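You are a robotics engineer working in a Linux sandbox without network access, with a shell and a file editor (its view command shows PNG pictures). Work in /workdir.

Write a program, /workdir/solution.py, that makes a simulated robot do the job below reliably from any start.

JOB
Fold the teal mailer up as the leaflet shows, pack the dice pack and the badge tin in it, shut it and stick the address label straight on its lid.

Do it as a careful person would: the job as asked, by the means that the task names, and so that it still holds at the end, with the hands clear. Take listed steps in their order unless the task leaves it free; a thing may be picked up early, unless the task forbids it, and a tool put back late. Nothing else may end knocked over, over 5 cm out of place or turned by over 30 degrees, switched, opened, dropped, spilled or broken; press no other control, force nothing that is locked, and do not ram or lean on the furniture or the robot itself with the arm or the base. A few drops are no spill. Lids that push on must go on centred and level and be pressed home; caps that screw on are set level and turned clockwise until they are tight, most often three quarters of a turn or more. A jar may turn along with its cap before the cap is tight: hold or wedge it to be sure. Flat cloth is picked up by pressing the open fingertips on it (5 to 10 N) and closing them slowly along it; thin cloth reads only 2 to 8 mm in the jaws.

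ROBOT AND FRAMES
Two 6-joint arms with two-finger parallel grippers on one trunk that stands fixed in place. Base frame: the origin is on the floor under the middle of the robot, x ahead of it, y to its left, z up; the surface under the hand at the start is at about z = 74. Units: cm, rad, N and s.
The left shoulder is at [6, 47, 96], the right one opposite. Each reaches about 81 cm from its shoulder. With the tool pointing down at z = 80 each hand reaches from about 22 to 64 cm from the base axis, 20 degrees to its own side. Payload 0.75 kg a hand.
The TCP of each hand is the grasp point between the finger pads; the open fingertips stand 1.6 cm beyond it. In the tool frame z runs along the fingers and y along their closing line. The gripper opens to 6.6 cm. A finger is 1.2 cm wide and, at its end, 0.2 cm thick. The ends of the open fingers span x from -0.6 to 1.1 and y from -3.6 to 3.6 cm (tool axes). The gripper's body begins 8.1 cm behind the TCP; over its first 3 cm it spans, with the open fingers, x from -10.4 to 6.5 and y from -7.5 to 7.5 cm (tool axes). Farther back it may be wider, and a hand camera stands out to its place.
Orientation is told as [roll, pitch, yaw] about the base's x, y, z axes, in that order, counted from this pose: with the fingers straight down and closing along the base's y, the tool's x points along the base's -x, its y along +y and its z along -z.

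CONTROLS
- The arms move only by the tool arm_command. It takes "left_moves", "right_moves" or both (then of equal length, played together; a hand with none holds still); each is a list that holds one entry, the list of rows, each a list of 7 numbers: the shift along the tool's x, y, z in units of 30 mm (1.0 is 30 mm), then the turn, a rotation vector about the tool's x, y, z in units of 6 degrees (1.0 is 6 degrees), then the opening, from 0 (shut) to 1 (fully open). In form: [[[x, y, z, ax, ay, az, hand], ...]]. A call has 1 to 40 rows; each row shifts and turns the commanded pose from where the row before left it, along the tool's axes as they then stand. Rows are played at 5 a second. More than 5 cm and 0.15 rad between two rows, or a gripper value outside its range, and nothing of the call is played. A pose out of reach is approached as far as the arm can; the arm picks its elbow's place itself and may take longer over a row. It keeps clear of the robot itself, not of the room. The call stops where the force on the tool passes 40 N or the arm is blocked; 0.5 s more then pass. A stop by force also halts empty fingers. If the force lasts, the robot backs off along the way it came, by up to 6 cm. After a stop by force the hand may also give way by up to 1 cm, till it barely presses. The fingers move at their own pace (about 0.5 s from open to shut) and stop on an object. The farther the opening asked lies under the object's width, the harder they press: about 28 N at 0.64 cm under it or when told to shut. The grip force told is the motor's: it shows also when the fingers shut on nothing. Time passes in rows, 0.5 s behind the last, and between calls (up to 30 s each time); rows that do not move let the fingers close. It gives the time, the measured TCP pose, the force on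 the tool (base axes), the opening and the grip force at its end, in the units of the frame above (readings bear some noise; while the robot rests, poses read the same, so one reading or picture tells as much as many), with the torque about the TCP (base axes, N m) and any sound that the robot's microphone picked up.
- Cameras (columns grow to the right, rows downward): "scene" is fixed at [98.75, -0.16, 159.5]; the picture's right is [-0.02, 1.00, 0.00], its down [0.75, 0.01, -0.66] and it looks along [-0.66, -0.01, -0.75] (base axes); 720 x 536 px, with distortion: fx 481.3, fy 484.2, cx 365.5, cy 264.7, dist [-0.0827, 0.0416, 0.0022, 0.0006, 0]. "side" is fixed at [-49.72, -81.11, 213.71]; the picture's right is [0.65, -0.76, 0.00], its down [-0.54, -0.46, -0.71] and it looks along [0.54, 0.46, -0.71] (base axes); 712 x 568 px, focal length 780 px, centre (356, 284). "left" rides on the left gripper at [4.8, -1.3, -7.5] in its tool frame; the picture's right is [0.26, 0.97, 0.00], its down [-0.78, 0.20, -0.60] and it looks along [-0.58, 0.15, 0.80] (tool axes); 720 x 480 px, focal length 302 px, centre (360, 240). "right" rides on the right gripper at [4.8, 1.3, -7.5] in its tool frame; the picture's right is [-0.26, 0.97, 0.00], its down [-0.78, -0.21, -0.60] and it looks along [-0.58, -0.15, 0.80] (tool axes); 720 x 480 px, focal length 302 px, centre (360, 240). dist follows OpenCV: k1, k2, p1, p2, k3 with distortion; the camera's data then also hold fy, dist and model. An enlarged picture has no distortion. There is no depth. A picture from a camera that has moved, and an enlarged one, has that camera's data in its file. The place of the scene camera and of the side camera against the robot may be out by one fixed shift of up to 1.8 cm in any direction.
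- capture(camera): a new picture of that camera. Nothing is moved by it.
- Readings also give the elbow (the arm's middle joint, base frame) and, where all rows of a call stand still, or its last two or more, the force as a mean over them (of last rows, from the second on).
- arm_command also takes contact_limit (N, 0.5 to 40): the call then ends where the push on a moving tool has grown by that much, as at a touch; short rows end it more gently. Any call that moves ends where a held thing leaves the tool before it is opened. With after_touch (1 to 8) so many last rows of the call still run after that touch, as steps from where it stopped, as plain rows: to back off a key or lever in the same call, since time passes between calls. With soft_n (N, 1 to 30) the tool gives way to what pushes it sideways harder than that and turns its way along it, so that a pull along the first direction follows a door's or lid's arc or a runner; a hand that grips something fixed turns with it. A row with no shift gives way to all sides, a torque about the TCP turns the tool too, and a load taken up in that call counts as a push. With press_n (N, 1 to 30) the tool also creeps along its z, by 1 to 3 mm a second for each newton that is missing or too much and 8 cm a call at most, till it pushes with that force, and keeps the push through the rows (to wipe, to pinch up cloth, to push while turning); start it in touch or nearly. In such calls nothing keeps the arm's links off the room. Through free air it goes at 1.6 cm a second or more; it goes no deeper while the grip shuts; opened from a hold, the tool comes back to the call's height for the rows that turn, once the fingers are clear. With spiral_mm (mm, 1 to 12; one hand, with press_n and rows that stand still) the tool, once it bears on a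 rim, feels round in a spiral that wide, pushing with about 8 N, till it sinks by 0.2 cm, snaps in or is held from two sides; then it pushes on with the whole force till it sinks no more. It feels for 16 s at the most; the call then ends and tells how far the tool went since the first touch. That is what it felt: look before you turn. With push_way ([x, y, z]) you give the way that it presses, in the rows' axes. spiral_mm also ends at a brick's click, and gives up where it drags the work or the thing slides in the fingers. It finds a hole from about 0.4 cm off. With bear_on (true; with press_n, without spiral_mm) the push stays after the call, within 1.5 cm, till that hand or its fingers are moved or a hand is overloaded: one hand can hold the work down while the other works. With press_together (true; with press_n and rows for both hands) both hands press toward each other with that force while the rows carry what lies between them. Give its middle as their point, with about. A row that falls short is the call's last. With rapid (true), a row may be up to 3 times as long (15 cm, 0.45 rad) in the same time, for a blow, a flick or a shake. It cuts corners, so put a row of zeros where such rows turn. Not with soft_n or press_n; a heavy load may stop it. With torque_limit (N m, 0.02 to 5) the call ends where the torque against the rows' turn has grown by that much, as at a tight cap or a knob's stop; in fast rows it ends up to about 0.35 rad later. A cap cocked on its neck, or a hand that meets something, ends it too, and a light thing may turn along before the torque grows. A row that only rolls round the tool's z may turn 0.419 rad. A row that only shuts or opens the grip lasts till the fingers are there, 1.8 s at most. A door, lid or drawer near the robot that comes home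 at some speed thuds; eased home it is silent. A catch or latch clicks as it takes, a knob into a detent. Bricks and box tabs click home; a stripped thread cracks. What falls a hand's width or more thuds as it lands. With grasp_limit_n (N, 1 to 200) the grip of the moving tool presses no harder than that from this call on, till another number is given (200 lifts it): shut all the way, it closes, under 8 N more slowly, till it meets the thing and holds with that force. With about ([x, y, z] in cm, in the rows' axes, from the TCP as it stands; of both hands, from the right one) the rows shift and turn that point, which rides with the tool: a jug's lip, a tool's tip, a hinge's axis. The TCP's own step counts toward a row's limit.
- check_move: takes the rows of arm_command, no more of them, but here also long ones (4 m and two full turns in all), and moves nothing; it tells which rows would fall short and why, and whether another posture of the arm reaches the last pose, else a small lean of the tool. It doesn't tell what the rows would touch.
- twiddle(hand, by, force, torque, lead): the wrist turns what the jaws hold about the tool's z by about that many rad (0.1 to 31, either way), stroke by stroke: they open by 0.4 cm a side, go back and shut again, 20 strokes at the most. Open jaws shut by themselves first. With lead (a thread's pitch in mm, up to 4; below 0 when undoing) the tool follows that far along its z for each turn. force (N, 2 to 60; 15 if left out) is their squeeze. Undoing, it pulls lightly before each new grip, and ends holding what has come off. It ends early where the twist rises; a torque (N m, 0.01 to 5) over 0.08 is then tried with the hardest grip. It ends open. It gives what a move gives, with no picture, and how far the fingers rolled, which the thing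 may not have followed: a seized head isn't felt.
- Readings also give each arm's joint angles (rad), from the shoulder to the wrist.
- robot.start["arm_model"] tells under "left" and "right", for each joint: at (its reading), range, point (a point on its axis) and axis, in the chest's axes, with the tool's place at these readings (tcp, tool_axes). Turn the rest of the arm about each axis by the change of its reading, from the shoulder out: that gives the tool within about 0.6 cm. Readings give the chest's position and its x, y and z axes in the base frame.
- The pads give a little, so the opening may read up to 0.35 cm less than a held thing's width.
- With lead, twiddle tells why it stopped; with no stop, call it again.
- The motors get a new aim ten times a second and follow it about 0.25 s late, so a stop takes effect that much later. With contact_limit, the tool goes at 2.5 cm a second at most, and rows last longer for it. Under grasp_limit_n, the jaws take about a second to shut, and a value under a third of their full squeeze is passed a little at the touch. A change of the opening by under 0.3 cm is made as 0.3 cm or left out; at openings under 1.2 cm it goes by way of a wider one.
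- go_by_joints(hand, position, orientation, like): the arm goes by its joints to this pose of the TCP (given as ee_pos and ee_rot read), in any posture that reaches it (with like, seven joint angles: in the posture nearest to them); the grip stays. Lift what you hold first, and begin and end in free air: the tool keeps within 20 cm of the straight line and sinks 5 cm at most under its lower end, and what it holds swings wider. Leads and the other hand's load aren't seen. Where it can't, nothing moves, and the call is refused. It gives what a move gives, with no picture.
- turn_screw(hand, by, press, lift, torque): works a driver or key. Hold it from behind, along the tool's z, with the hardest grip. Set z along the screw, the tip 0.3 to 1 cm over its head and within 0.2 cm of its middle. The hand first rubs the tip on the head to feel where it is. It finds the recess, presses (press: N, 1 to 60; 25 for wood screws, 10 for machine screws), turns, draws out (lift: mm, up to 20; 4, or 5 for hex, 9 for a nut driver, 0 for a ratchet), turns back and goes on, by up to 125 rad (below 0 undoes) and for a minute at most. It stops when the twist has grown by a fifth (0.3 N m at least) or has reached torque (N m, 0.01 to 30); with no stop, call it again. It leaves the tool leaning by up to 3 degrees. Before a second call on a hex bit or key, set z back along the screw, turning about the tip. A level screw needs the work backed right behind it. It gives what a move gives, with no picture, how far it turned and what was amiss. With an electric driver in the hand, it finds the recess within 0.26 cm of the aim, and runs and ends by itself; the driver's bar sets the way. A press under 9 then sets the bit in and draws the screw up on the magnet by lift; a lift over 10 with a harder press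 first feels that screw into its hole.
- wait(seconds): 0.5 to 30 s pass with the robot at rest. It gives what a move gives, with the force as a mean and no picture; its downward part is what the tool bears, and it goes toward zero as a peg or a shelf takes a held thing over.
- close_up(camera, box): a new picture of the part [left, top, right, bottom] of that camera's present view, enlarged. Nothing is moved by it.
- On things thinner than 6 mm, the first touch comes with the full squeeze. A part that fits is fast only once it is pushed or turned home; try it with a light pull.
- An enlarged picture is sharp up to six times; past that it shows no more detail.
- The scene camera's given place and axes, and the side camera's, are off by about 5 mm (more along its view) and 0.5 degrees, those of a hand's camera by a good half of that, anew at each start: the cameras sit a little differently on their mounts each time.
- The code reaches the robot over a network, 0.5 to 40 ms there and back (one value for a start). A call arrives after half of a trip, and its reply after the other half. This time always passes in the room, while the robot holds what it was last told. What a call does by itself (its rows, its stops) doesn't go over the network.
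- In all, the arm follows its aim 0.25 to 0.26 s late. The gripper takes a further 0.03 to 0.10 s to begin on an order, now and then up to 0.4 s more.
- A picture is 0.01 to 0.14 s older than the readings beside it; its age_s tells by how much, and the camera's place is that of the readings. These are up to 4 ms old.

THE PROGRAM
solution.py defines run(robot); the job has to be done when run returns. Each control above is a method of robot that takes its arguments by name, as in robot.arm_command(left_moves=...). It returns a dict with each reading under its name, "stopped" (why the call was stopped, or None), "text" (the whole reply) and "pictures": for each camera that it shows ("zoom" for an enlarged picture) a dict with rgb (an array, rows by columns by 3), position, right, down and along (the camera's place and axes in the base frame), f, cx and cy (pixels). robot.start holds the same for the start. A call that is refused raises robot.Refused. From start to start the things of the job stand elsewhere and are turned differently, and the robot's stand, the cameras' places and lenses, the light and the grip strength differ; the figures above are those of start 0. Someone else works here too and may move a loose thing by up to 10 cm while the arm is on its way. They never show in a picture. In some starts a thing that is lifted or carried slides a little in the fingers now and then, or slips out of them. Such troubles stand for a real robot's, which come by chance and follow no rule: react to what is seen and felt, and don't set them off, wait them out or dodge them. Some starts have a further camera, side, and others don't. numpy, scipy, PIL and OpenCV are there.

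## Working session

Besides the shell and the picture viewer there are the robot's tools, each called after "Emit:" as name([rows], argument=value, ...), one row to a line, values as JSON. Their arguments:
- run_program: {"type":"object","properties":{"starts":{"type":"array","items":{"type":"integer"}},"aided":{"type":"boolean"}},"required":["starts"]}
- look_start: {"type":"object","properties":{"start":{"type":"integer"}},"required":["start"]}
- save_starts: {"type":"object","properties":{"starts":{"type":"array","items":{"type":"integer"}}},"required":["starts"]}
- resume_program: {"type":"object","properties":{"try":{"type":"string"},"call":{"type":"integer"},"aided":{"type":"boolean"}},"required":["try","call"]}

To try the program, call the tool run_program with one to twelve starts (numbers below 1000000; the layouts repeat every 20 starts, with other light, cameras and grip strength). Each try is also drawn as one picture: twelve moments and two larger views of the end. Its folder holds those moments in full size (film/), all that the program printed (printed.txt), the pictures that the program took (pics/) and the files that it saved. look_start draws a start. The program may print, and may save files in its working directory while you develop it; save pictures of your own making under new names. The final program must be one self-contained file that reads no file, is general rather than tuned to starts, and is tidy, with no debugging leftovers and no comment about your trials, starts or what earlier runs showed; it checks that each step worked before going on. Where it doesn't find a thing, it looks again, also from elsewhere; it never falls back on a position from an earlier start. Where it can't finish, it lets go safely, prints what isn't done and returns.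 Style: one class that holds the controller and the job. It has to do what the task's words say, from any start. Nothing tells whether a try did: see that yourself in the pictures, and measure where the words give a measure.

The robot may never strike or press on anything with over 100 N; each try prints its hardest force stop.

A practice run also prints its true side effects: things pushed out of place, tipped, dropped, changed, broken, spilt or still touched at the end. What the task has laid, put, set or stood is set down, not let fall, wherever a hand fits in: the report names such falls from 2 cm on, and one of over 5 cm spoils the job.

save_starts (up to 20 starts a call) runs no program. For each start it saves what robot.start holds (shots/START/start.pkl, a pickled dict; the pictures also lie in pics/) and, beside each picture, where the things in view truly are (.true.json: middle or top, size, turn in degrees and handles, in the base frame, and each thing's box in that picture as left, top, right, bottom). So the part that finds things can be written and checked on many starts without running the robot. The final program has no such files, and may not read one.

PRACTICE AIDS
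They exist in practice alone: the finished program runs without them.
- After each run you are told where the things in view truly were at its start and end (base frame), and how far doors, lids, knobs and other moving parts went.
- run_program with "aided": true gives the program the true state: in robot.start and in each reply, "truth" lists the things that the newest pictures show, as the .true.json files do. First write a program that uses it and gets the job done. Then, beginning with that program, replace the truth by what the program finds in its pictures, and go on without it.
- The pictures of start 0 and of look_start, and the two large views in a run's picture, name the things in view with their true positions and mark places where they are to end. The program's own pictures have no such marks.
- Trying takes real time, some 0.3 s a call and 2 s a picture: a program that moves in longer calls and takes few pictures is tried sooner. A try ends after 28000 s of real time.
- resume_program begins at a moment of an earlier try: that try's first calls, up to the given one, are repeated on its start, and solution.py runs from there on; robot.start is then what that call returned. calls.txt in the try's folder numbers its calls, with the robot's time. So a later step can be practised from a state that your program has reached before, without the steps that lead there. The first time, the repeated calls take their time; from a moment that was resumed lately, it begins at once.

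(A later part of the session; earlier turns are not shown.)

Emit:
run_program(starts=[72,73,74,75,76,77,78,79,80,81,82,83], aided=true)

```text
start 72: the program ran to its end; ended at 1106 s after 388 calls; force stops 0; side effects: none; picture: runs/112_start72/film.png
truly, at the start (base frame, cm): teal mailer middle [25.9, -0.2, 74.1], turned -101.0 degrees; dice pack middle [37.2, 44.0, 74.9], turned 9.0 degrees; teal mailer inside top [26.3, -0.3, 74.3], turned -101.0 degrees; badge tin middle [55.6, 44.3, 74.8], turned 43.0 degrees; address label middle [53.5, -39.3, 81.5], turned -98.0 degrees; teal mailer back wall middle [34.1, -1.8, 74.1], turned to -0.0 degrees (shut 90.0, open 0.0); teal mailer right back ear middle [31.7, -12.9, 74.1], turned to 0.0 degrees (shut 90.0, open 0.0); teal mailer lid middle [42.1, -3.4, 74.1], turned to -0.0 degrees (shut 90.0, open 0.0); teal mailer right lid wing middle [40.1, -13.6, 74.1], turned to 0.0 degrees (shut 90.0, open 0.0); teal mailer right outer wall middle [23.5, -12.2, 74.1], turned to -0.0 degrees (shut 90.0, open 0.0); teal mailer right wall top middle [22.8, -15.5, 74.1], turned to 0.0 degrees (shut 90.0, open 0.0); teal mailer tuck flap middle [49.8, -5.0, 74.1], turned to -0.0 degrees (shut 90.0, open 0.0); teal mailer left back ear middle [36.2, 9.3, 74.1], turned to 0.0 degrees (shut 90.0, open 0.0); teal mailer left lid wing middle [44.2, 6.7, 74.1], turned to 0.0 degrees (shut 90.0, open 0.0); teal mailer right inner wall middle [22.2, -18.6, 74.1], turned to 0.0 degrees (shut 90.0, open 0.0); teal mailer front wall middle [17.7, 1.5, 74.1], turned to -0.0 degrees (shut 90.0, open 0.0)
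truly, at the end (base frame, cm): teal mailer middle [38.5, 2.5, 74.1], turned -87.0 degrees; dice pack middle [37.8, 6.2, 75.2], turned -176.0 degrees; teal mailer inside top [38.9, 2.5, 74.3], turned -87.0 degrees; badge tin middle [38.1, -0.7, 75.1], turned 87.0 degrees; address label middle [38.2, -0.2, 80.0], turned -87.0 degrees; teal mailer left wall top middle [38.0, 11.5, 80.0], turned to 91.4 degrees (shut 90.0, open 0.0); teal mailer left front ear middle [34.9, 11.3, 77.0], turned to 89.5 degrees (shut 90.0, open 0.0); teal mailer left outer wall middle [37.9, 11.8, 77.1], turned to 89.5 degrees (shut 90.0, open 0.0); teal mailer left lid wing middle [38.1, 10.4, 77.7], turned to 97.8 degrees (shut 90.0, open 0.0); teal mailer left inner wall middle [38.0, 11.1, 77.1], turned to 87.9 degrees (shut 90.0, open 0.0); teal mailer left back ear middle [40.9, 11.7, 76.9], turned to 89.5 degrees (shut 90.0, open 0.0); teal mailer right wall top middle [39.0, -6.5, 80.0], turned to 93.5 degrees (shut 90.0, open 0.0); teal mailer right outer wall middle [39.1, -6.8, 77.1], turned to 89.5 degrees (shut 90.0, open 0.0); teal mailer right inner wall middle [39.0, -6.1, 77.1], turned to 85.8 degrees (shut 90.0, open 0.0); teal mailer right lid wing middle [39.1, -5.3, 77.7], turned to 100.3 degrees (shut 90.0, open 0.0); teal mailer lid middle [38.5, 2.5, 79.8], turned to 91.5 degrees (shut 90.0, open 0.0)
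truly, parts that move: teal mailer back wall turns from 90 (shut) to 0 (open) degrees: -0 at the start, -0.1 to 162 on the way, 91.1 at the end; teal mailer right back ear turns from 90 (shut) to 0 (open) degrees: 0 at the start, -76 to 151.7 on the way, 89.5 at the end; teal mailer lid turns from 90 (shut) to 0 (open) degrees: -0 at the start, -7.6 to 91.5 on the way, 91.5 at the end; teal mailer right lid wing turns from 90 (shut) to 0 (open) degrees: 0 at the start, 0 to 172 on the way, 100.3 at the end; teal mailer right outer wall turns from 90 (shut) to 0 (open) degrees: -0 at the start, -1.8 to 90.5 on the way, 89.5 at the end; teal mailer right wall top turns from 90 (shut) to 0 (open) degrees: 0 at the start, -0.7 to 99 on the way, 93.5 at the end; teal mailer tuck flap turns from 90 (shut) to 0 (open) degrees: -0 at the start, -0.3 to 116 on the way, 88.1 at the end; teal mailer left back ear turns from 90 (shut) to 0 (open) degrees: 0 at the start, -76 to 148.2 on the way, 89.5 at the end

start 73: the program ran to its end; ended at 1142 s after 408 calls; force stops 0; side effects: none; picture: runs/112_start73/film.png
truly, at the start (base frame, cm): teal mailer middle [29.9, 2.8, 74.1], turned -116.0 degrees; dice pack middle [37.8, 39.6, 74.9], turned 93.0 degrees; teal mailer inside top [30.2, 2.7, 74.3], turned -116.0 degrees; badge tin middle [64.3, 34.8, 74.8], turned 91.0 degrees; address label middle [43.0, -32.9, 81.5], turned -124.0 degrees; teal mailer right back ear middle [32.3, -11.0, 74.1], turned to 0.0 degrees (shut 90.0, open 0.0); teal mailer back wall middle [37.4, -0.8, 74.1], turned to -0.0 degrees (shut 90.0, open 0.0); teal mailer right lid wing middle [40.3, -13.7, 74.1], turned to 0.0 degrees (shut 90.0, open 0.0); teal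 mailer lid middle [44.8, -4.4, 74.1], turned to -0.0 degrees (shut 90.0, open 0.0); teal mailer right outer wall middle [24.5, -8.2, 74.1], turned to -0.0 degrees (shut 90.0, open 0.0); teal mailer right wall top middle [23.1, -11.2, 74.1], turned to 0.0 degrees (shut 90.0, open 0.0); teal mailer left inner wall middle [38.1, 19.7, 74.1], turned to 0.0 degrees (shut 90.0, open 0.0); teal mailer right inner wall middle [21.6, -14.1, 74.1], turned to 0.0 degrees (shut 90.0, open 0.0); lead plug middle [41.3, 58.6, 74.7], turned -90.0 degrees; teal mailer tuck flap middle [51.8, -7.8, 74.1], turned to -0.0 degrees (shut 90.0, open 0.0); teal mailer right front ear middle [17.5, -3.8, 74.1], turned to -0.0 degrees (shut 90.0, open 0.0)
truly, at the end (base frame, cm): teal mailer middle [37.5, 2.6, 74.1], turned -90.0 degrees; dice pack middle [37.0, 5.9, 75.2], turned 0.0 degrees; teal mailer inside top [37.9, 2.6, 74.3], turned -90.0 degrees; address label middle [37.4, 0.8, 80.0], turned -91.0 degrees; teal mailer left wall top middle [37.5, 11.6, 80.0], turned to 92.9 degrees (shut 90.0, open 0.0); teal mailer left front ear middle [34.5, 11.6, 77.0], turned to 89.5 degrees (shut 90.0, open 0.0); teal mailer left outer wall middle [37.5, 12.0, 77.1], turned to 89.5 degrees (shut 90.0, open 0.0); teal mailer left lid wing middle [37.6, 10.5, 77.7], turned to 99.4 degrees (shut 90.0, open 0.0); teal mailer left inner wall middle [37.5, 11.2, 77.1], turned to 86.4 degrees (shut 90.0, open 0.0); teal mailer left back ear middle [40.5, 11.6, 76.9], turned to 89.5 degrees (shut 90.0, open 0.0); label feeder middle [47.0, -35.6, 77.7], turned -124.0 degrees; teal mailer right wall top middle [37.5, -6.4, 80.0], turned to 93.4 degrees (shut 90.0, open 0.0); teal mailer lid middle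 [37.6, 2.6, 79.8], turned to 91.5 degrees (shut 90.0, open 0.0); teal mailer right outer wall middle [37.5, -6.7, 77.1], turned to 89.5 degrees (shut 90.0, open 0.0); teal mailer right inner wall middle [37.5, -6.0, 77.1], turned to 85.9 degrees (shut 90.0, open 0.0); teal mailer right lid wing middle [37.6, -5.2, 77.7], turned to 99.8 degrees (shut 90.0, open 0.0)
truly, parts that move: teal mailer right back ear turns from 90 (shut) to 0 (open) degrees: 0 at the start, -77 to 144.2 on the way, 89.5 at the end; teal mailer back wall turns from 90 (shut) to 0 (open) degrees: -0 at the start, -0.1 to 162.2 on the way, 91.1 at the end; teal mailer right lid wing turns from 90 (shut) to 0 (open) degrees: 0 at the start, 0 to 172 on the way, 99.8 at the end; teal mailer lid turns from 90 (shut) to 0 (open) degrees: -0 at the start, -4 to 91.5 on the way, 91.5 at the end; teal mailer right outer wall turns from 90 (shut) to 0 (open) degrees: -0 at the start, -3.9 to 90.4 on the way, 89.5 at the end; teal mailer right wall top turns from 90 (shut) to 0 (open) degrees: 0 at the start, -0.8 to 99 on the way, 93.4 at the end; teal mailer left inner wall turns from 90 (shut) to 0 (open) degrees: 0 at the start, 0 to 110.4 on the way, 86.4 at the end; teal mailer right inner wall turns from 90 (shut) to 0 (open) degrees: 0 at the start, 0 to 110.4 on the way, 85.9 at the end

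start 74: the program ran to its end; ended at 1082 s after 389 calls; force stops 0; side effects: none; picture: runs/112_start74/film.png
truly, at the start (base frame, cm): teal mailer middle [32.6, 1.7, 74.1], turned -103.0 degrees; dice pack middle [39.8, 39.2, 74.9], turned -36.0 degrees; teal mailer inside top [33.0, 1.6, 74.3], turned -103.0 degrees; badge tin middle [49.3, 39.2, 74.8], turned -11.0 degrees; address label middle [34.6, -36.4, 81.5], turned -88.0 degrees; teal mailer right outer wall middle [29.9, -10.3, 74.1], turned to -0.0 degrees (shut 90.0, open 0.0); teal mailer right front ear middle [22.1, -7.6, 74.1], turned to -0.0 degrees (shut 90.0, open 0.0); teal mailer right wall top middle [29.2, -13.5, 74.1], turned to 0.0 degrees (shut 90.0, open 0.0); teal mailer right inner wall middle [28.5, -16.6, 74.1], turned to 0.0 degrees (shut 90.0, open 0.0); teal mailer front wall middle [24.4, 3.5, 74.1], turned to 0.0 degrees (shut 90.0, open 0.0); teal mailer right back ear middle [38.1, -11.1, 74.1], turned to 0.0 degrees (shut 90.0, open 0.0); teal mailer back wall middle [40.7, -0.1, 74.1], turned to -0.0 degrees (shut 90.0, open 0.0); teal mailer right lid wing middle [46.5, -12.0, 74.1], turned to 0.0 degrees (shut 90.0, open 0.0); teal mailer left inner wall middle [36.7, 20.1, 74.1], turned to 0.0 degrees (shut 90.0, open 0.0); teal mailer lid middle [48.7, -1.9, 74.1], turned to -0.0 degrees (shut 90.0, open 0.0); teal mailer left front ear middle [27.0, 14.6, 74.1], turned to -0.0 degrees (shut 90.0, open 0.0)
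truly, at the end (base frame, cm): teal mailer middle [38.2, 2.1, 74.1], turned -93.0 degrees; dice pack middle [38.1, 5.4, 75.2], turned 177.0 degrees; teal mailer inside top [38.6, 2.1, 74.3], turned -93.0 degrees; badge tin middle [37.6, -0.6, 75.1], turned -73.0 degrees; address label middle [37.6, 0.4, 80.0], turned -94.0 degrees; label feeder middle [39.4, -36.3, 77.7], turned -88.0 degrees; teal mailer left wall top middle [38.6, 11.1, 80.0], turned to 91.6 degrees (shut 90.0, open 0.0); teal mailer left front ear middle [35.5, 11.3, 77.0], turned to 89.5 degrees (shut 90.0, open 0.0); teal mailer left outer wall middle [38.6, 11.5, 77.1], turned to 89.5 degrees (shut 90.0, open 0.0); teal mailer left inner wall middle [38.6, 10.7, 77.1], turned to 87.7 degrees (shut 90.0, open 0.0); teal mailer left lid wing middle [38.6, 9.9, 77.7], turned to 100.2 degrees (shut 90.0, open 0.0); teal mailer right wall top middle [37.7, -6.9, 80.0], turned to 93.5 degrees (shut 90.0, open 0.0); teal mailer left back ear middle [41.6, 11.0, 76.9], turned to 89.5 degrees (shut 90.0, open 0.0); teal mailer right outer wall middle [37.7, -7.2, 77.1], turned to 89.5 degrees (shut 90.0, open 0.0); teal mailer right front ear middle [34.7, -6.7, 77.0], turned to 89.5 degrees (shut 90.0, open 0.0); teal mailer right inner wall middle [37.8, -6.5, 77.1], turned to 85.8 degrees (shut 90.0, open 0.0)
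truly, parts that move: teal mailer right outer wall turns from 90 (shut) to 0 (open) degrees: -0 at the start, -2.1 to 90.5 on the way, 89.5 at the end; teal mailer right front ear turns from 90 (shut) to 0 (open) degrees: -0 at the start, -62.1 to 164.8 on the way, 89.5 at the end; teal mailer right wall top turns from 90 (shut) to 0 (open) degrees: 0 at the start, -0.8 to 98.8 on the way, 93.5 at the end; teal mailer right inner wall turns from 90 (shut) to 0 (open) degrees: 0 at the start, 0 to 109.2 on the way, 85.8 at the end; teal mailer front wall turns from 90 (shut) to 0 (open) degrees: 0 at the start, 0 to 158 on the way, 89.4 at the end; teal mailer right back ear turns from 90 (shut) to 0 (open) degrees: 0 at the start, -76.4 to 152.1 on the way, 89.5 at the end; teal mailer back wall turns from 90 (shut) to 0 (open) degrees: -0 at the start, -0.1 to 162.1 on the way, 91 at the end; teal mailer right lid wing turns from 90 (shut) to 0 (open) degrees: 0 at the start, 0 to 172 on the way, 100.2 at the end

start 75: the program ran to its end; ended at 1178 s after 435 calls; force stops 0; side effects: none; picture: runs/112_start75/film.png
truly, at the start (base frame, cm): teal mailer middle [31.8, -5.1, 74.1], turned -112.0 degrees; dice pack middle [36.4, 32.5, 74.9], turned 113.0 degrees; teal mailer inside top [32.1, -5.2, 74.3], turned -112.0 degrees; badge tin middle [55.5, 29.1, 74.8], turned 66.0 degrees; address label middle [41.0, -41.6, 81.5], turned -119.0 degrees; teal mailer back wall middle [39.5, -8.2, 74.1], turned to -0.0 degrees (shut 90.0, open 0.0); teal mailer right back ear middle [35.1, -18.7, 74.1], turned to 0.0 degrees (shut 90.0, open 0.0); teal mailer right outer wall middle [27.1, -16.4, 74.1], turned to -0.0 degrees (shut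 90.0, open 0.0); teal mailer right wall top middle [25.9, -19.5, 74.1], turned to 0.0 degrees (shut 90.0, open 0.0); teal mailer front wall middle [24.1, -1.9, 74.1], turned to 0.0 degrees (shut 90.0, open 0.0); teal mailer right front ear middle [19.9, -12.5, 74.1], turned to -0.0 degrees (shut 90.0, open 0.0); teal mailer lid middle [47.1, -11.3, 74.1], turned to -0.0 degrees (shut 90.0, open 0.0); teal mailer right lid wing middle [43.2, -20.9, 74.1], turned to 0.0 degrees (shut 90.0, open 0.0); teal mailer right inner wall middle [24.6, -22.5, 74.1], turned to 0.0 degrees (shut 90.0, open 0.0); teal mailer left front ear middle [28.5, 8.6, 74.1], turned to -0.0 degrees (shut 90.0, open 0.0); teal mailer left back ear middle [43.7, 2.4, 74.1], turned to 0.0 degrees (shut 90.0, open 0.0)
truly, at the end (base frame, cm): teal mailer middle [36.8, 2.1, 74.1], turned -94.0 degrees; dice pack middle [36.7, 5.8, 75.2], turned -3.0 degrees; teal mailer inside top [37.2, 2.1, 74.3], turned -94.0 degrees; badge tin middle [36.4, -0.6, 75.1], turned 4.0 degrees; address label middle [36.7, 0.3, 80.0], turned -93.0 degrees; teal mailer left wall top middle [37.4, 11.1, 80.0], turned to 92.9 degrees (shut 90.0, open 0.0); teal mailer left front ear middle [34.3, 11.3, 77.0], turned to 89.5 degrees (shut 90.0, open 0.0); teal mailer left outer wall middle [37.4, 11.4, 77.1], turned to 89.5 degrees (shut 90.0, open 0.0); teal mailer left lid wing middle [37.4, 9.9, 77.7], turned to 99.9 degrees (shut 90.0, open 0.0); teal mailer right wall top middle [36.2, -6.9, 80.0], turned to 93.2 degrees (shut 90.0, open 0.0); teal mailer left inner wall middle [37.4, 10.7, 77.1], turned to 86.4 degrees (shut 90.0, open 0.0); teal mailer left back ear middle [40.4, 10.9, 76.9], turned to 89.5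 degrees (shut 90.0, open 0.0); teal mailer right outer wall middle [36.1, -7.2, 77.1], turned to 89.5 degrees (shut 90.0, open 0.0); teal mailer right front ear middle [33.1, -6.7, 77.0], turned to 89.5 degrees (shut 90.0, open 0.0); teal mailer right inner wall middle [36.2, -6.5, 77.1], turned to 86.1 degrees (shut 90.0, open 0.0); teal mailer right lid wing middle [36.3, -5.8, 77.7], turned to 98.9 degrees (shut 90.0, open 0.0)
truly, parts that move: teal mailer back wall turns from 90 (shut) to 0 (open) degrees: -0 at the start, -0.1 to 161.9 on the way, 91.1 at the end; teal mailer right back ear turns from 90 (shut) to 0 (open) degrees: 0 at the start, -75.9 to 151.1 on the way, 89.5 at the end; teal mailer right outer wall turns from 90 (shut) to 0 (open) degrees: -0 at the start, -3.5 to 90.5 on the way, 89.5 at the end; teal mailer right wall top turns from 90 (shut) to 0 (open) degrees: 0 at the start, -0.7 to 99 on the way, 93.2 at the end; teal mailer front wall turns from 90 (shut) to 0 (open) degrees: 0 at the start, 0 to 160.7 on the way, 89.4 at the end; teal mailer right front ear turns from 90 (shut) to 0 (open) degrees: -0 at the start, -71.1 to 166.1 on the way, 89.5 at the end; teal mailer lid turns from 90 (shut) to 0 (open) degrees: -0 at the start, -6.8 to 91.5 on the way, 91.5 at the end; teal mailer right lid wing turns from 90 (shut) to 0 (open) degrees: 0 at the start, 0 to 171 on the way, 98.9 at the end

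start 76: the program ran to its end; ended at 1073 s after 382 calls; force stops 0; side effects: none; picture: runs/112_start76/film.png
truly, at the start (base frame, cm): teal mailer middle [33.4, 6.7, 74.1], turned -95.0 degrees; dice pack middle [35.7, 42.9, 74.9], turned -21.0 degrees; teal mailer inside top [33.8, 6.7, 74.3], turned -95.0 degrees; badge tin middle [61.4, 44.1, 74.8], turned -141.0 degrees; address label middle [37.2, -42.1, 81.5], turned -81.0 degrees; teal mailer left inner wall middle [35.0, 25.4, 74.1], turned to 0.0 degrees (shut 90.0, open 0.0); teal mailer left wall top middle [34.7, 22.2, 74.1], turned to 0.0 degrees (shut 90.0, open 0.0); teal mailer left outer wall middle [34.5, 19.0, 74.1], turned to -0.0 degrees (shut 90.0, open 0.0); teal mailer left front ear middle [26.2, 18.7, 74.1], turned to -0.0 degrees (shut 90.0, open 0.0); teal mailer left back ear middle [42.6, 17.3, 74.1], turned to 0.0 degrees (shut 90.0, open 0.0); teal mailer right front ear middle [24.3, -3.9, 74.1], turned to -0.0 degrees (shut 90.0, open 0.0); teal mailer right outer wall middle [32.4, -5.6, 74.1], turned to -0.0 degrees (shut 90.0, open 0.0); teal mailer right wall top middle [32.2, -8.8, 74.1], turned to 0.0 degrees (shut 90.0, open 0.0); teal mailer front wall middle [25.2, 7.4, 74.1], turned to 0.0 degrees (shut 90.0, open 0.0); teal mailer right inner wall middle [31.9, -12.0, 74.1], turned to 0.0 degrees (shut 90.0, open 0.0); teal mailer left lid wing middle [50.8, 15.6, 74.1], turned to 0.0 degrees (shut 90.0, open 0.0)
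truly, at the end (base frame, cm): teal mailer middle [37.8, 2.2, 74.1], turned -91.0 degrees; dice pack middle [37.7, 5.8, 75.2], turned 178.0 degrees; teal mailer inside top [38.2, 2.2, 74.3], turned -91.0 degrees; badge tin middle [37.2, -0.7, 75.1], turned -162.0 degrees; address label middle [37.2, 0.3, 80.0], turned -92.0 degrees; teal mailer left wall top middle [38.0, 11.2, 80.0], turned to 92.7 degrees (shut 90.0, open 0.0); teal mailer left front ear middle [35.0, 11.3, 77.0], turned to 89.5 degrees (shut 90.0, open 0.0); teal mailer left outer wall middle [38.0, 11.6, 77.1], turned to 89.5 degrees (shut 90.0, open 0.0); teal mailer left inner wall middle [38.0, 10.9, 77.1], turned to 86.6 degrees (shut 90.0, open 0.0); teal mailer left lid wing middle [38.1, 10.0, 77.7], turned to 100.2 degrees (shut 90.0, open 0.0); teal mailer right wall top middle [37.6, -6.8, 80.0], turned to 93.6 degrees (shut 90.0, open 0.0); teal mailer left back ear middle [41.0, 11.2, 76.9], turned to 89.5 degrees (shut 90.0, open 0.0); label feeder middle [42.0, -41.3, 77.7], turned -81.0 degrees; teal mailer right front ear middle [34.6, -6.7, 77.0], turned to 89.5 degrees (shut 90.0, open 0.0); teal mailer right outer wall middle [37.6, -7.1, 77.1], turned to 89.5 degrees (shut 90.0, open 0.0); teal mailer right inner wall middle [37.6, -6.4, 77.1], turned to 85.7 degrees (shut 90.0, open 0.0)
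truly, parts that move: teal mailer left inner wall turns from 90 (shut) to 0 (open) degrees: 0 at the start, -0.1 to 110.3 on the way, 86.6 at the end; teal mailer left wall top turns from 90 (shut) to 0 (open) degrees: 0 at the start, -0.4 to 94.5 on the way, 92.7 at the end; teal mailer left outer wall turns from 90 (shut) to 0 (open) degrees: -0 at the start, -0.1 to 90.4 on the way, 89.5 at the end; teal mailer left front ear turns from 90 (shut) to 0 (open) degrees: -0 at the start, -66.9 to 156.4 on the way, 89.5 at the end; teal mailer left back ear turns from 90 (shut) to 0 (open) degrees: 0 at the start, -76.9 to 146.6 on the way, 89.5 at the end; teal mailer right front ear turns from 90 (shut) to 0 (open) degrees: -0 at the start, -66.9 to 166.1 on the way, 89.5 at the end; teal mailer right outer wall turns from 90 (shut) to 0 (open) degrees: -0 at the start, -3.2 to 90.5 on the way, 89.5 at the end; teal mailer right wall top turns from 90 (shut) to 0 (open) degrees: 0 at the start, -0.8 to 98.9 on the way, 93.6 at the end

start 77: the program ran to its end; ended at 1123 s after 406 calls; force stops 0; side effects: none; picture: runs/112_start77/film.png
truly, at the start (base frame, cm): teal mailer middle [27.7, -2.0, 74.1], turned -76.0 degrees; dice pack middle [38.9, 36.6, 74.9], turned 100.0 degrees; teal mailer inside top [28.1, -1.9, 74.3], turned -76.0 degrees; badge tin middle [62.2, 31.9, 74.8], turned 169.0 degrees; address label middle [45.2, -48.6, 81.5], turned -107.0 degrees; teal mailer right back ear middle [38.4, -11.1, 74.1], turned to 0.0 degrees (shut 90.0, open 0.0); teal mailer right outer wall middle [30.7, -13.9, 74.1], turned to -0.0 degrees (shut 90.0, open 0.0); teal mailer back wall middle [35.9, 0.0, 74.1], turned to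 -0.0 degrees (shut 90.0, open 0.0); teal mailer right wall top middle [31.4, -17.1, 74.1], turned to 0.0 degrees (shut 90.0, open 0.0); teal mailer right inner wall middle [32.2, -20.2, 74.1], turned to 0.0 degrees (shut 90.0, open 0.0); teal mailer right lid wing middle [46.3, -8.1, 74.1], turned to 0.0 degrees (shut 90.0, open 0.0); teal mailer right front ear middle [22.5, -15.0, 74.1], turned to -0.0 degrees (shut 90.0, open 0.0); teal mailer lid middle [43.8, 2.0, 74.1], turned to -0.0 degrees (shut 90.0, open 0.0); teal mailer front wall middle [19.6, -3.9, 74.1], turned to 0.0 degrees (shut 90.0, open 0.0); teal mailer left back ear middle [33.0, 11.0, 74.1], turned to 0.0 degrees (shut 90.0, open 0.0); teal mailer left outer wall middle [24.8, 10.0, 74.1], turned to -0.0 degrees (shut 90.0, open 0.0)
truly, at the end (base frame, cm): teal mailer middle [37.7, 2.1, 74.1], turned -91.0 degrees; dice pack middle [37.3, 5.4, 75.2], turned -1.0 degrees; teal mailer inside top [38.1, 2.1, 74.3], turned -91.0 degrees; badge tin middle [37.1, -1.1, 75.1], turned -148.0 degrees; address label middle [37.7, 0.4, 80.0], turned -91.0 degrees; teal mailer left wall top middle [37.8, 11.1, 80.0], turned to 92.4 degrees (shut 90.0, open 0.0); teal mailer left front ear middle [34.8, 11.1, 77.0], turned to 89.5 degrees (shut 90.0, open 0.0); teal mailer left outer wall middle [37.8, 11.4, 77.1], turned to 89.5 degrees (shut 90.0, open 0.0); teal mailer left inner wall middle [37.8, 10.7, 77.1], turned to 86.9 degrees (shut 90.0, open 0.0); teal mailer left lid wing middle [37.9, 9.9, 77.7], turned to 100.0 degrees (shut 90.0, open 0.0); teal mailer right wall top middle [37.6, -7.0, 80.0], turned to 93.5 degrees (shut 90.0, open 0.0); teal mailer left back ear middle [40.8, 11.0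, 76.9], turned to 89.5 degrees (shut 90.0, open 0.0); teal mailer right front ear middle [34.5, -6.9, 77.0], turned to 89.5 degrees (shut 90.0, open 0.0); teal mailer right outer wall middle [37.6, -7.3, 77.1], turned to 89.5 degrees (shut 90.0, open 0.0); teal mailer right inner wall middle [37.6, -6.6, 77.1], turned to 85.8 degrees (shut 90.0, open 0.0); teal mailer right lid wing middle [37.7, -5.8, 77.7], turned to 100.1 degrees (shut 90.0, open 0.0)
truly, parts that move: teal mailer right back ear turns from 90 (shut) to 0 (open) degrees: 0 at the start, -77.1 to 152.2 on the way, 89.5 at the end; teal mailer right outer wall turns from 90 (shut) to 0 (open) degrees: -0 at the start, -2.7 to 90.4 on the way, 89.5 at the end; teal mailer back wall turns from 90 (shut) to 0 (open) degrees: -0 at the start, -0.1 to 162.3 on the way, 91 at the end; teal mailer right wall top turns from 90 (shut) to 0 (open) degrees: 0 at the start, -0.7 to 99 on the way, 93.5 at the end; teal mailer right inner wall turns from 90 (shut) to 0 (open) degrees: 0 at the start, 0 to 108.1 on the way, 85.8 at the end; teal mailer right lid wing turns from 90 (shut) to 0 (open) degrees: 0 at the start, 0 to 172 on the way, 100.1 at the end; teal mailer right front ear turns from 90 (shut) to 0 (open) degrees: -0 at the start, -62.5 to 164.2 on the way, 89.5 at the end; teal mailer lid turns from 90 (shut) to 0 (open) degrees: -0 at the start, -2.6 to 91.5 on the way, 91.5 at the end

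start 78: the program ran to its end; ended at 1154 s after 410 calls; force stops 0; side effects: none; picture: runs/112_start78/film.png
truly, at the start (base frame, cm): teal mailer middle [31.9, -10.8, 74.1], turned -100.0 degrees; dice pack middle [51.4, 22.6, 74.9], turned 133.0 degrees; teal mailer inside top [32.3, -10.9, 74.3], turned -100.0 degrees; badge tin middle [57.1, 33.7, 74.8], turned -117.0 degrees; address label middle [44.9, -55.4, 81.5], turned -116.0 degrees; teal mailer right back ear middle [38.0, -23.5, 74.1], turned to 0.0 degrees (shut 90.0, open 0.0); teal mailer right outer wall middle [29.7, -22.9, 74.1], turned to -0.0 degrees (shut 90.0, open 0.0); teal mailer left front ear middle [25.9, 1.9, 74.1], turned to -0.0 degrees (shut 90.0, open 0.0); teal mailer right wall top middle [29.1, -26.1, 74.1], turned to 0.0 degrees (shut 90.0, open 0.0); teal mailer left wall top middle [34.8, 4.5, 74.1], turned to 0.0 degrees (shut 90.0, open 0.0); teal mailer left outer wall middle [34.2, 1.3, 74.1], turned to -0.0 degrees (shut 90.0, open 0.0); teal mailer left inner wall middle [35.3, 7.7, 74.1], turned to 0.0 degrees (shut 90.0, open 0.0); teal mailer right inner wall middle [28.5, -29.3, 74.1], turned to 0.0 degrees (shut 90.0, open 0.0); teal mailer right lid wing middle [46.4, -24.0, 74.1], turned to 0.0 degrees (shut 90.0, open 0.0); teal mailer back wall middle [40.2, -12.3, 74.1], turned to -0.0 degrees (shut 90.0, open 0.0); teal mailer right front ear middle [21.8, -20.5, 74.1], turned to -0.0 degrees (shut 90.0, open 0.0)
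truly, at the end (base frame, cm): teal mailer middle [37.7, 2.3, 74.1], turned -93.0 degrees; dice pack middle [37.5, 5.6, 75.2], turned 178.0 degrees; teal mailer inside top [38.1, 2.3, 74.3], turned -93.0 degrees; badge tin middle [37.7, -0.7, 75.1], turned -78.0 degrees; address label middle [37.5, 0.6, 80.0], turned -93.0 degrees; teal mailer left wall top middle [38.1, 11.3, 80.0], turned to 93.0 degrees (shut 90.0, open 0.0); teal mailer left front ear middle [35.0, 11.5, 77.0], turned to 89.5 degrees (shut 90.0, open 0.0); teal mailer left outer wall middle [38.1, 11.7, 77.1], turned to 89.5 degrees (shut 90.0, open 0.0); teal mailer left lid wing middle [38.1, 10.1, 77.7], turned to 100.0 degrees (shut 90.0, open 0.0); teal mailer left inner wall middle [38.1, 11.0, 77.1], turned to 86.3 degrees (shut 90.0, open 0.0); teal mailer right wall top middle [37.3, -6.7, 80.0], turned to 93.7 degrees (shut 90.0, open 0.0); teal mailer left back ear middle [41.1, 11.2, 76.9], turned to 89.5 degrees (shut 90.0, open 0.0); lead plug middle [41.4, 38.6, 74.7], turned -90.0 degrees; teal mailer right outer wall middle [37.2, -7.0, 77.1], turned to 89.5 degrees (shut 90.0, open 0.0); motor lead middle [29.1, 42.2, 74.3]; teal mailer right inner wall middle [37.3, -6.3, 77.1], turned to 85.6 degrees (shut 90.0, open 0.0)
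truly, parts that move: teal mailer right back ear turns from 90 (shut) to 0 (open) degrees: 0 at the start, -74.6 to 157.5 on the way, 89.5 at the end; teal mailer right outer wall turns from 90 (shut) to 0 (open) degrees: -0 at the start, -2.1 to 90.4 on the way, 89.5 at the end; teal mailer left front ear turns from 90 (shut) to 0 (open) degrees: -0 at the start, -71.7 to 163.4 on the way, 89.5 at the end; teal mailer right wall top turns from 90 (shut) to 0 (open) degrees: 0 at the start, -0.7 to 99.2 on the way, 93.7 at the end; teal mailer left wall top turns from 90 (shut) to 0 (open) degrees: 0 at the start, -0.6 to 94.8 on the way, 93 at the end; teal mailer left outer wall turns from 90 (shut) to 0 (open) degrees: -0 at the start, -0.1 to 90.5 on the way, 89.5 at the end; teal mailer left inner wall turns from 90 (shut) to 0 (open) degrees: 0 at the start, 0 to 109.9 on the way, 86.3 at the end; teal mailer right inner wall turns from 90 (shut) to 0 (open) degrees: 0 at the start, -0.2 to 109.5 on the way, 85.6 at the end

start 79: the program ran to its end; ended at 1089 s after 388 calls; force stops 0; side effects: none; picture: runs/112_start79/film.png
truly, at the start (base frame, cm): teal mailer middle [26.3, 1.6, 74.1], turned -94.0 degrees; dice pack middle [56.9, 47.5, 74.9], turned 98.0 degrees; teal mailer inside top [26.7, 1.6, 74.3], turned -94.0 degrees; badge tin middle [32.8, 37.9, 74.8], turned -72.0 degrees; address label middle [34.2, -36.1, 81.5], turned -107.0 degrees; teal mailer right back ear middle [33.8, -10.2, 74.1], turned to 0.0 degrees (shut 90.0, open 0.0); teal mailer right lid wing middle [42.3, -9.7, 74.1], turned to 0.0 degrees (shut 90.0, open 0.0); teal mailer back wall middle [34.7, 1.1, 74.1], turned to -0.0 degrees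 (shut 90.0, open 0.0); teal mailer right outer wall middle [25.6, -10.7, 74.1], turned to -0.0 degrees (shut 90.0, open 0.0); teal mailer lid middle [42.9, 0.6, 74.1], turned to -0.0 degrees (shut 90.0, open 0.0); teal mailer right wall top middle [25.4, -13.9, 74.1], turned to 0.0 degrees (shut 90.0, open 0.0); teal mailer right inner wall middle [25.2, -17.2, 74.1], turned to 0.0 degrees (shut 90.0, open 0.0); teal mailer tuck flap middle [50.7, 0.1, 74.1], turned to -0.0 degrees (shut 90.0, open 0.0); teal mailer right front ear middle [17.4, -9.2, 74.1], turned to -0.0 degrees (shut 90.0, open 0.0); teal mailer left inner wall middle [27.5, 20.4, 74.1], turned to 0.0 degrees (shut 90.0, open 0.0); teal mailer left back ear middle [35.2, 12.5, 74.1], turned to 0.0 degrees (shut 90.0, open 0.0)
truly, at the end (base frame, cm): teal mailer middle [38.4, 2.1, 74.1], turned -90.0 degrees; dice pack middle [37.9, 5.5, 75.2], turned -179.0 degrees; teal mailer inside top [38.8, 2.1, 74.3], turned -90.0 degrees; badge tin middle [38.2, -0.9, 75.1], turned 168.0 degrees; address label middle [38.2, 0.5, 80.0], turned -90.0 degrees; teal mailer left wall top middle [38.4, 11.2, 80.0], turned to 92.2 degrees (shut 90.0, open 0.0); label feeder middle [38.8, -37.5, 77.7], turned -107.0 degrees; teal mailer left front ear middle [35.3, 11.2, 77.0], turned to 89.5 degrees (shut 90.0, open 0.0); teal mailer left outer wall middle [38.4, 11.5, 77.1], turned to 89.5 degrees (shut 90.0, open 0.0); teal mailer left inner wall middle [38.4, 10.8, 77.1], turned to 87.1 degrees (shut 90.0, open 0.0); teal mailer left lid wing middle [38.5, 10.0, 77.7], turned to 99.9 degrees (shut 90.0, open 0.0); teal mailer left back ear middle [41.4, 11.2, 76.9], turned to 89.5 degrees (shut 90.0,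 open 0.0); teal mailer right wall top middle [38.4, -6.9, 80.0], turned to 92.9 degrees (shut 90.0, open 0.0); teal mailer right front ear middle [35.4, -6.9, 77.0], turned to 89.5 degrees (shut 90.0, open 0.0); teal mailer right outer wall middle [38.4, -7.2, 77.1], turned to 89.5 degrees (shut 90.0, open 0.0); teal mailer right inner wall middle [38.4, -6.5, 77.1], turned to 86.4 degrees (shut 90.0, open 0.0)
truly, parts that move: teal mailer right back ear turns from 90 (shut) to 0 (open) degrees: 0 at the start, -77.4 to 143.9 on the way, 89.5 at the end; teal mailer right lid wing turns from 90 (shut) to 0 (open) degrees: 0 at the start, 0 to 170 on the way, 98.5 at the end; teal mailer back wall turns from 90 (shut) to 0 (open) degrees: -0 at the start, -0.1 to 162.3 on the way, 91 at the end; teal mailer right outer wall turns from 90 (shut) to 0 (open) degrees: -0 at the start, -3.1 to 90.4 on the way, 89.5 at the end; teal mailer lid turns from 90 (shut) to 0 (open) degrees: -0 at the start, -3.6 to 91.5 on the way, 91.5 at the end; teal mailer right wall top turns from 90 (shut) to 0 (open) degrees: 0 at the start, -0.7 to 99.1 on the way, 92.9 at the end; teal mailer right inner wall turns from 90 (shut) to 0 (open) degrees: 0 at the start, 0 to 110.2 on the way, 86.4 at the end; teal mailer tuck flap turns from 90 (shut) to 0 (open) degrees: -0 at the start, -0.6 to 116.1 on the way, 88.1 at the end

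start 80: the program ran to its end; ended at 1099 s after 390 calls; force stops 0; side effects: none; picture: runs/112_start80/film.png
truly, at the start (base frame, cm): teal mailer middle [31.5, -7.6, 74.1], turned -61.0 degrees; dice pack middle [35.1, 44.7, 74.9], turned 44.0 degrees; teal mailer inside top [31.9, -7.5, 74.3], turned -61.0 degrees; badge tin middle [57.7, 34.7, 74.8], turned 121.0 degrees; address label middle [46.2, -41.4, 81.5], turned -126.0 degrees; teal mailer left lid wing middle [41.0, 9.4, 74.1], turned to 0.0 degrees (shut 90.0, open 0.0); teal mailer left back ear middle [33.2, 6.3, 74.1], turned to 0.0 degrees (shut 90.0, open 0.0); teal mailer right outer wall middle [37.5, -18.4, 74.1], turned to -0.0 degrees (shut 90.0, open 0.0); teal mailer right front ear middle [29.8, -21.6, 74.1], turned to -0.0 degrees (shut 90.0, open 0.0); teal mailer left inner wall middle [22.4, 8.8, 74.1], turned to 0.0 degrees (shut 90.0, open 0.0); teal mailer left wall top middle [24.0, 6.0, 74.1], turned to 0.0 degrees (shut 90.0, open 0.0); teal mailer front wall middle [24.2, -11.7, 74.1], turned to 0.0 degrees (shut 90.0, open 0.0); teal mailer right wall top middle [39.1, -21.3, 74.1], turned to 0.0 degrees (shut 90.0, open 0.0); teal mailer lid middle [46.0, 0.4, 74.1], turned to -0.0 degrees (shut 90.0, open 0.0); teal mailer left outer wall middle [25.6, 3.1, 74.1], turned to -0.0 degrees (shut 90.0, open 0.0); teal mailer right back ear middle [44.2, -13.6, 74.1], turned to 0.0 degrees (shut 90.0, open 0.0)
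truly, at the end (base frame, cm): teal mailer middle [38.6, 2.7, 74.1], turned -88.0 degrees; dice pack middle [38.0, 6.2, 75.2], turned -178.0 degrees; teal mailer inside top [39.0, 2.7, 74.3], turned -88.0 degrees; badge tin middle [38.6, -0.4, 75.1], turned 163.0 degrees; address label middle [38.6, 0.6, 80.0], turned -88.0 degrees; teal mailer left wall top middle [38.3, 11.7, 80.0], turned to 92.4 degrees (shut 90.0, open 0.0); teal mailer left front ear middle [35.3, 11.6, 77.0], turned to 89.5 degrees (shut 90.0, open 0.0); teal mailer left outer wall middle [38.3, 12.0, 77.1], turned to 89.5 degrees (shut 90.0, open 0.0); teal mailer left lid wing middle [38.5, 10.5, 77.7], turned to 98.8 degrees (shut 90.0, open 0.0); teal mailer left inner wall middle [38.4, 11.3, 77.1], turned to 86.9 degrees (shut 90.0, open 0.0); teal mailer left back ear middle [41.3, 11.8, 76.9], turned to 89.5 degrees (shut 90.0, open 0.0); teal mailer right wall top middle [38.9, -6.4, 80.0], turned to 93.5 degrees (shut 90.0, open 0.0); teal mailer right outer wall middle [38.9, -6.7, 77.1], turned to 89.5 degrees (shut 90.0, open 0.0); teal mailer lid middle [38.7, 2.7, 79.8], turned to 91.5 degrees (shut 90.0, open 0.0); teal mailer right inner wall middle [38.9, -6.0, 77.1], turned to 85.8 degrees (shut 90.0, open 0.0); teal mailer right lid wing middle [39.0, -5.2, 77.7], turned to 100.0 degrees (shut 90.0, open 0.0)
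truly, parts that move: teal mailer left lid wing turns from 90 (shut) to 0 (open) degrees: 0 at the start, -5.1 to 170.8 on the way, 98.8 at the end; teal mailer left back ear turns from 90 (shut) to 0 (open) degrees: 0 at the start, -76.3 to 145.6 on the way, 89.5 at the end; teal mailer right outer wall turns from 90 (shut) to 0 (open) degrees: -0 at the start, -2.3 to 90.5 on the way, 89.5 at the end; teal mailer right front ear turns from 90 (shut) to 0 (open) degrees: -0 at the start, -60.6 to 163.4 on the way, 89.5 at the end; teal mailer left inner wall turns from 90 (shut) to 0 (open) degrees: 0 at the start, -0.2 to 110.3 on the way, 86.9 at the end; teal mailer left wall top turns from 90 (shut) to 0 (open) degrees: 0 at the start, -0.5 to 94.8 on the way, 92.4 at the end; teal mailer front wall turns from 90 (shut) to 0 (open) degrees: 0 at the start, 0 to 157.8 on the way, 89.4 at the end; teal mailer right wall top turns from 90 (shut) to 0 (open) degrees: 0 at the start, -0.8 to 99 on the way, 93.5 at the end

start 81: the program ran to its end; ended at 1139 s after 416 calls; force stops 0; side effects: none; picture: runs/112_start81/film.png
truly, at the start (base frame, cm): teal mailer middle [33.0, -3.9, 74.1], turned -124.0 degrees; dice pack middle [53.3, 37.1, 74.9], turned 18.0 degrees; teal mailer inside top [33.4, -4.1, 74.3], turned -124.0 degrees; badge tin middle [53.7, 27.9, 74.8], turned 176.0 degrees; address label middle [40.4, -47.1, 81.5], turned -75.0 degrees; teal mailer left inner wall middle [43.5, 11.7, 74.1], turned to 0.0 degrees (shut 90.0, open 0.0); teal mailer left front ear middle [32.5, 10.1, 74.1], turned to -0.0 degrees (shut 90.0, open 0.0); teal mailer left wall top middle [41.7, 9.0, 74.1], turned to 0.0 degrees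 (shut 90.0, open 0.0); teal mailer left outer wall middle [39.9, 6.3, 74.1], turned to -0.0 degrees (shut 90.0, open 0.0); teal mailer right back ear middle [33.6, -17.9, 74.1], turned to 0.0 degrees (shut 90.0, open 0.0); teal mailer right outer wall middle [26.2, -14.2, 74.1], turned to -0.0 degrees (shut 90.0, open 0.0); teal mailer right wall top middle [24.4, -16.9, 74.1], turned to 0.0 degrees (shut 90.0, open 0.0); teal mailer back wall middle [40.0, -8.6, 74.1], turned to -0.0 degrees (shut 90.0, open 0.0); teal mailer right inner wall middle [22.6, -19.6, 74.1], turned to 0.0 degrees (shut 90.0, open 0.0); teal mailer right lid wing middle [41.1, -21.7, 74.1], turned to 0.0 degrees (shut 90.0, open 0.0); teal mailer right front ear middle [19.9, -8.8, 74.1], turned to -0.0 degrees (shut 90.0, open 0.0)
truly, at the end (base frame, cm): teal mailer middle [38.5, 1.9, 74.1], turned -93.0 degrees; dice pack middle [37.9, 5.5, 75.2], turned -3.0 degrees; teal mailer inside top [38.9, 1.8, 74.3], turned -93.0 degrees; badge tin middle [37.8, -0.9, 75.1], turned 45.0 degrees; address label middle [38.6, 0.1, 80.0], turned -94.0 degrees; teal mailer left wall top middle [39.0, 10.9, 80.0], turned to 92.6 degrees (shut 90.0, open 0.0); teal mailer left front ear middle [35.9, 11.0, 77.0], turned to 89.5 degrees (shut 90.0, open 0.0); teal mailer right wall top middle [37.9, -7.1, 80.0], turned to 93.4 degrees (shut 90.0, open 0.0); teal mailer left outer wall middle [39.0, 11.2, 77.1], turned to 89.5 degrees (shut 90.0, open 0.0); teal mailer left inner wall middle [39.0, 10.5, 77.1], turned to 86.7 degrees (shut 90.0, open 0.0); teal mailer left lid wing middle [39.0, 9.7, 77.7], turned to 99.8 degrees (shut 90.0, open 0.0); teal mailer left back ear middle [42.0, 10.7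, 76.9], turned to 89.5 degrees (shut 90.0, open 0.0); teal mailer right front ear middle [34.9, -6.9, 77.0], turned to 89.5 degrees (shut 90.0, open 0.0); teal mailer right outer wall middle [37.9, -7.5, 77.1], turned to 89.5 degrees (shut 90.0, open 0.0); teal mailer right inner wall middle [37.9, -6.8, 77.1], turned to 85.9 degrees (shut 90.0, open 0.0); teal mailer right lid wing middle [38.1, -5.9, 77.7], turned to 100.0 degrees (shut 90.0, open 0.0)
truly, parts that move: teal mailer left inner wall turns from 90 (shut) to 0 (open) degrees: 0 at the start, -0.1 to 109.9 on the way, 86.7 at the end; teal mailer left front ear turns from 90 (shut) to 0 (open) degrees: -0 at the start, -63.4 to 153.3 on the way, 89.5 at the end; teal mailer left wall top turns from 90 (shut) to 0 (open) degrees: 0 at the start, -0.4 to 94.7 on the way, 92.6 at the end; teal mailer left outer wall turns from 90 (shut) to 0 (open) degrees: -0 at the start, -0.1 to 90.4 on the way, 89.5 at the end; teal mailer right back ear turns from 90 (shut) to 0 (open) degrees: 0 at the start, -73.3 to 142.9 on the way, 89.5 at the end; teal mailer right outer wall turns from 90 (shut) to 0 (open) degrees: -0 at the start, -3.2 to 90.5 on the way, 89.5 at the end; teal mailer right wall top turns from 90 (shut) to 0 (open) degrees: 0 at the start, -0.8 to 98.8 on the way, 93.4 at the end; teal mailer back wall turns from 90 (shut) to 0 (open) degrees: -0 at the start, -0.1 to 161.2 on the way, 91.1 at the end

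start 82: the program ran to its end; ended at 1077 s after 379 calls; force stops 0; side effects: none; picture: runs/112_start82/film.png
truly, at the start (base frame, cm): teal mailer middle [25.8, 1.8, 74.1], turned -92.0 degrees; dice pack middle [52.6, 45.3, 74.9], turned 52.0 degrees; teal mailer inside top [26.2, 1.8, 74.3], turned -92.0 degrees; badge tin middle [37.6, 32.7, 74.8], turned 99.0 degrees; address label middle [46.3, -43.8, 81.5], turned -101.0 degrees; teal mailer right back ear middle [33.6, -9.9, 74.1], turned to 0.0 degrees (shut 90.0, open 0.0); teal mailer back wall middle [34.1, 1.5, 74.1], turned to -0.0 degrees (shut 90.0, open 0.0); teal mailer right lid wing middle [42.0, -9.1, 74.1], turned to 0.0 degrees (shut 90.0, open 0.0); teal mailer lid middle [42.3, 1.2, 74.1], turned to -0.0 degrees (shut 90.0, open 0.0); teal mailer right outer wall middle [25.3, -10.5, 74.1], turned to -0.0 degrees (shut 90.0, open 0.0); teal mailer right wall top middle [25.2, -13.8, 74.1], turned to 0.0 degrees (shut 90.0, open 0.0); teal mailer right inner wall middle [25.1, -17.0, 74.1], turned to 0.0 degrees (shut 90.0, open 0.0); teal mailer tuck flap middle [50.1, 0.9, 74.1], turned to -0.0 degrees (shut 90.0, open 0.0); teal mailer left back ear middle [34.3, 12.9, 74.1], turned to 0.0 degrees (shut 90.0, open 0.0); teal mailer right front ear middle [17.2, -9.3, 74.1], turned to -0.0 degrees (shut 90.0, open 0.0); teal mailer left lid wing middle [42.7, 11.6, 74.1], turned to 0.0 degrees (shut 90.0, open 0.0)
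truly, at the end (base frame, cm): teal mailer middle [38.8, 2.2, 74.1], turned -93.0 degrees; dice pack middle [38.6, 5.8, 75.2], turned -1.0 degrees; teal mailer inside top [39.2, 2.2, 74.3], turned -93.0 degrees; badge tin middle [38.6, -0.7, 75.1], turned 18.0 degrees; address label middle [38.5, 0.4, 80.0], turned -93.0 degrees; teal mailer left wall top middle [39.2, 11.3, 80.0], turned to 92.5 degrees (shut 90.0, open 0.0); teal mailer left front ear middle [36.2, 11.4, 77.0], turned to 89.5 degrees (shut 90.0, open 0.0); teal mailer left outer wall middle [39.2, 11.6, 77.1], turned to 89.5 degrees (shut 90.0, open 0.0); teal mailer left inner wall middle [39.2, 10.9, 77.1], turned to 86.8 degrees (shut 90.0, open 0.0); teal mailer left lid wing middle [39.2, 10.1, 77.7], turned to 99.8 degrees (shut 90.0, open 0.0); teal mailer right wall top middle [38.4, -6.8, 80.0], turned to 93.6 degrees (shut 90.0, open 0.0); teal mailer left back ear middle [42.2, 11.1, 76.9], turned to 89.5 degrees (shut 90.0, open 0.0); teal mailer right front ear middle [35.3, -6.6, 77.0], turned to 89.5 degrees (shut 90.0, open 0.0); teal mailer right outer wall middle [38.3, -7.1, 77.1], turned to 89.5 degrees (shut 90.0, open 0.0); teal mailer right inner wall middle [38.4, -6.4, 77.1], turned to 85.7 degrees (shut 90.0, open 0.0); teal mailer right lid wing middle [38.5, -5.6, 77.7], turned to 99.9 degrees (shut 90.0, open 0.0)
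truly, parts that move: teal mailer right back ear turns from 90 (shut) to 0 (open) degrees: 0 at the start, -77.4 to 145.9 on the way, 89.5 at the end; teal mailer back wall turns from 90 (shut) to 0 (open) degrees: -0 at the start, -0.1 to 162.3 on the way, 91 at the end; teal mailer right lid wing turns from 90 (shut) to 0 (open) degrees: 0 at the start, 0 to 172 on the way, 99.9 at the end; teal mailer lid turns from 90 (shut) to 0 (open) degrees: -0 at the start, -7.4 to 91.5 on the way, 91.5 at the end; teal mailer right outer wall turns from 90 (shut) to 0 (open) degrees: -0 at the start, -1.7 to 90.4 on the way, 89.5 at the end; teal mailer right wall top turns from 90 (shut) to 0 (open) degrees: 0 at the start, -0.8 to 98.9 on the way, 93.6 at the end; teal mailer right inner wall turns from 90 (shut) to 0 (open) degrees: 0 at the start, 0 to 110.3 on the way, 85.7 at the end; teal mailer tuck flap turns from 90 (shut) to 0 (open) degrees: -0 at the start, -0.4 to 116 on the way, 88.1 at the end

start 83: the program ran to its end; ended at 85 s after 52 calls; force stops 0; side effects: none; picture: runs/112_start83/film.png
truly, at the start (base frame, cm): teal mailer middle [28.5, 1.1, 74.1], turned -72.0 degrees; dice pack middle [57.3, 46.5, 74.9], turned -69.0 degrees; teal mailer inside top [28.9, 1.2, 74.3], turned -72.0 degrees; badge tin middle [42.8, 43.5, 74.8], turned -7.0 degrees; address label middle [38.6, -39.0, 81.5], turned -59.0 degrees; teal mailer right outer wall middle [32.4, -10.6, 74.1], turned to -0.0 degrees (shut 90.0, open 0.0); teal mailer right back ear middle [39.9, -7.1, 74.1], turned to 0.0 degrees (shut 90.0, open 0.0); teal mailer right wall top middle [33.4, -13.7, 74.1], turned to 0.0 degrees (shut 90.0, open 0.0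); teal mailer back wall middle [36.5, 3.7, 74.1], turned to -0.0 degrees (shut 90.0, open 0.0); teal mailer right inner wall middle [34.4, -16.8, 74.1], turned to 0.0 degrees (shut 90.0, open 0.0); teal mailer right front ear middle [24.3, -12.3, 74.1], turned to -0.0 degrees (shut 90.0, open 0.0); teal mailer right lid wing middle [47.5, -3.5, 74.1], turned to 0.0 degrees (shut 90.0, open 0.0); teal mailer front wall middle [20.6, -1.5, 74.1], turned to 0.0 degrees (shut 90.0, open 0.0); teal mailer lid middle [44.2, 6.3, 74.1], turned to -0.0 degrees (shut 90.0, open 0.0); teal mailer left back ear middle [32.8, 14.5, 74.1], turned to 0.0 degrees (shut 90.0, open 0.0); teal mailer left outer wall middle [24.7, 12.8, 74.1], turned to -0.0 degrees (shut 90.0, open 0.0)
truly, at the end (base frame, cm): teal mailer middle [28.5, 1.1, 74.1], turned -72.0 degrees; dice pack middle [57.3, 46.5, 74.9], turned -69.0 degrees; teal mailer inside top [28.9, 1.2, 74.3], turned -72.0 degrees; badge tin middle [42.8, 43.5, 74.8], turned -7.0 degrees; address label middle [38.6, -39.0, 81.5], turned -59.0 degrees; label feeder middle [42.8, -36.5, 77.7], turned -59.0 degrees; teal mailer right inner wall middle [34.4, -16.8, 74.1], turned to 0.0 degrees (shut 90.0, open 0.0); teal mailer left back ear middle [32.8, 14.5, 74.1], turned to 0.0 degrees (shut 90.0, open 0.0); teal mailer left inner wall middle [22.6, 19.0, 74.1], turned to 0.0 degrees (shut 90.0, open 0.0); teal mailer left wall top middle [23.6, 15.9, 74.1], turned to 0.0 degrees (shut 90.0, open 0.0); teal mailer right wall top middle [33.4, -13.7, 74.1], turned to 0.0 degrees (shut 90.0, open 0.0); teal mailer left lid wing middle [41.0, 16.1, 74.1], turned to 0.0 degrees (shut 90.0, open 0.0); teal mailer left outer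 wall middle [24.7, 12.8, 74.1], turned to -0.0 degrees (shut 90.0, open 0.0); teal mailer right front ear middle [24.3, -12.3, 74.1], turned to -0.0 degrees (shut 90.0, open 0.0); teal mailer right outer wall middle [32.4, -10.6, 74.1], turned to -0.0 degrees (shut 90.0, open 0.0); teal mailer right back ear middle [39.9, -7.1, 74.1], turned to 0.0 degrees (shut 90.0, open 0.0)
truly, parts that move: teal mailer right outer wall turns from 90 (shut) to 0 (open) degrees: -0 at the start, -0 to -0 on the way, -0 at the end; teal mailer right back ear turns from 90 (shut) to 0 (open) degrees: 0 at the start, 0 to 0 on the way, 0 at the end; teal mailer right wall top turns from 90 (shut) to 0 (open) degrees: 0 at the start, 0 to 0 on the way, 0 at the end; teal mailer back wall turns from 90 (shut) to 0 (open) degrees: -0 at the start, -0 to -0 on the way, -0 at the end; teal mailer right inner wall turns from 90 (shut) to 0 (open) degrees: 0 at the start, 0 to 0 on the way, 0 at the end; teal mailer right front ear turns from 90 (shut) to 0 (open) degrees: -0 at the start, -0 to -0 on the way, -0 at the end; teal mailer right lid wing turns from 90 (shut) to 0 (open) degrees: 0 at the start, 0 to 0 on the way, 0 at the end; teal mailer front wall turns from 90 (shut) to 0 (open) degrees: 0 at the start, 0 to 0 on the way, 0 at the end
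```

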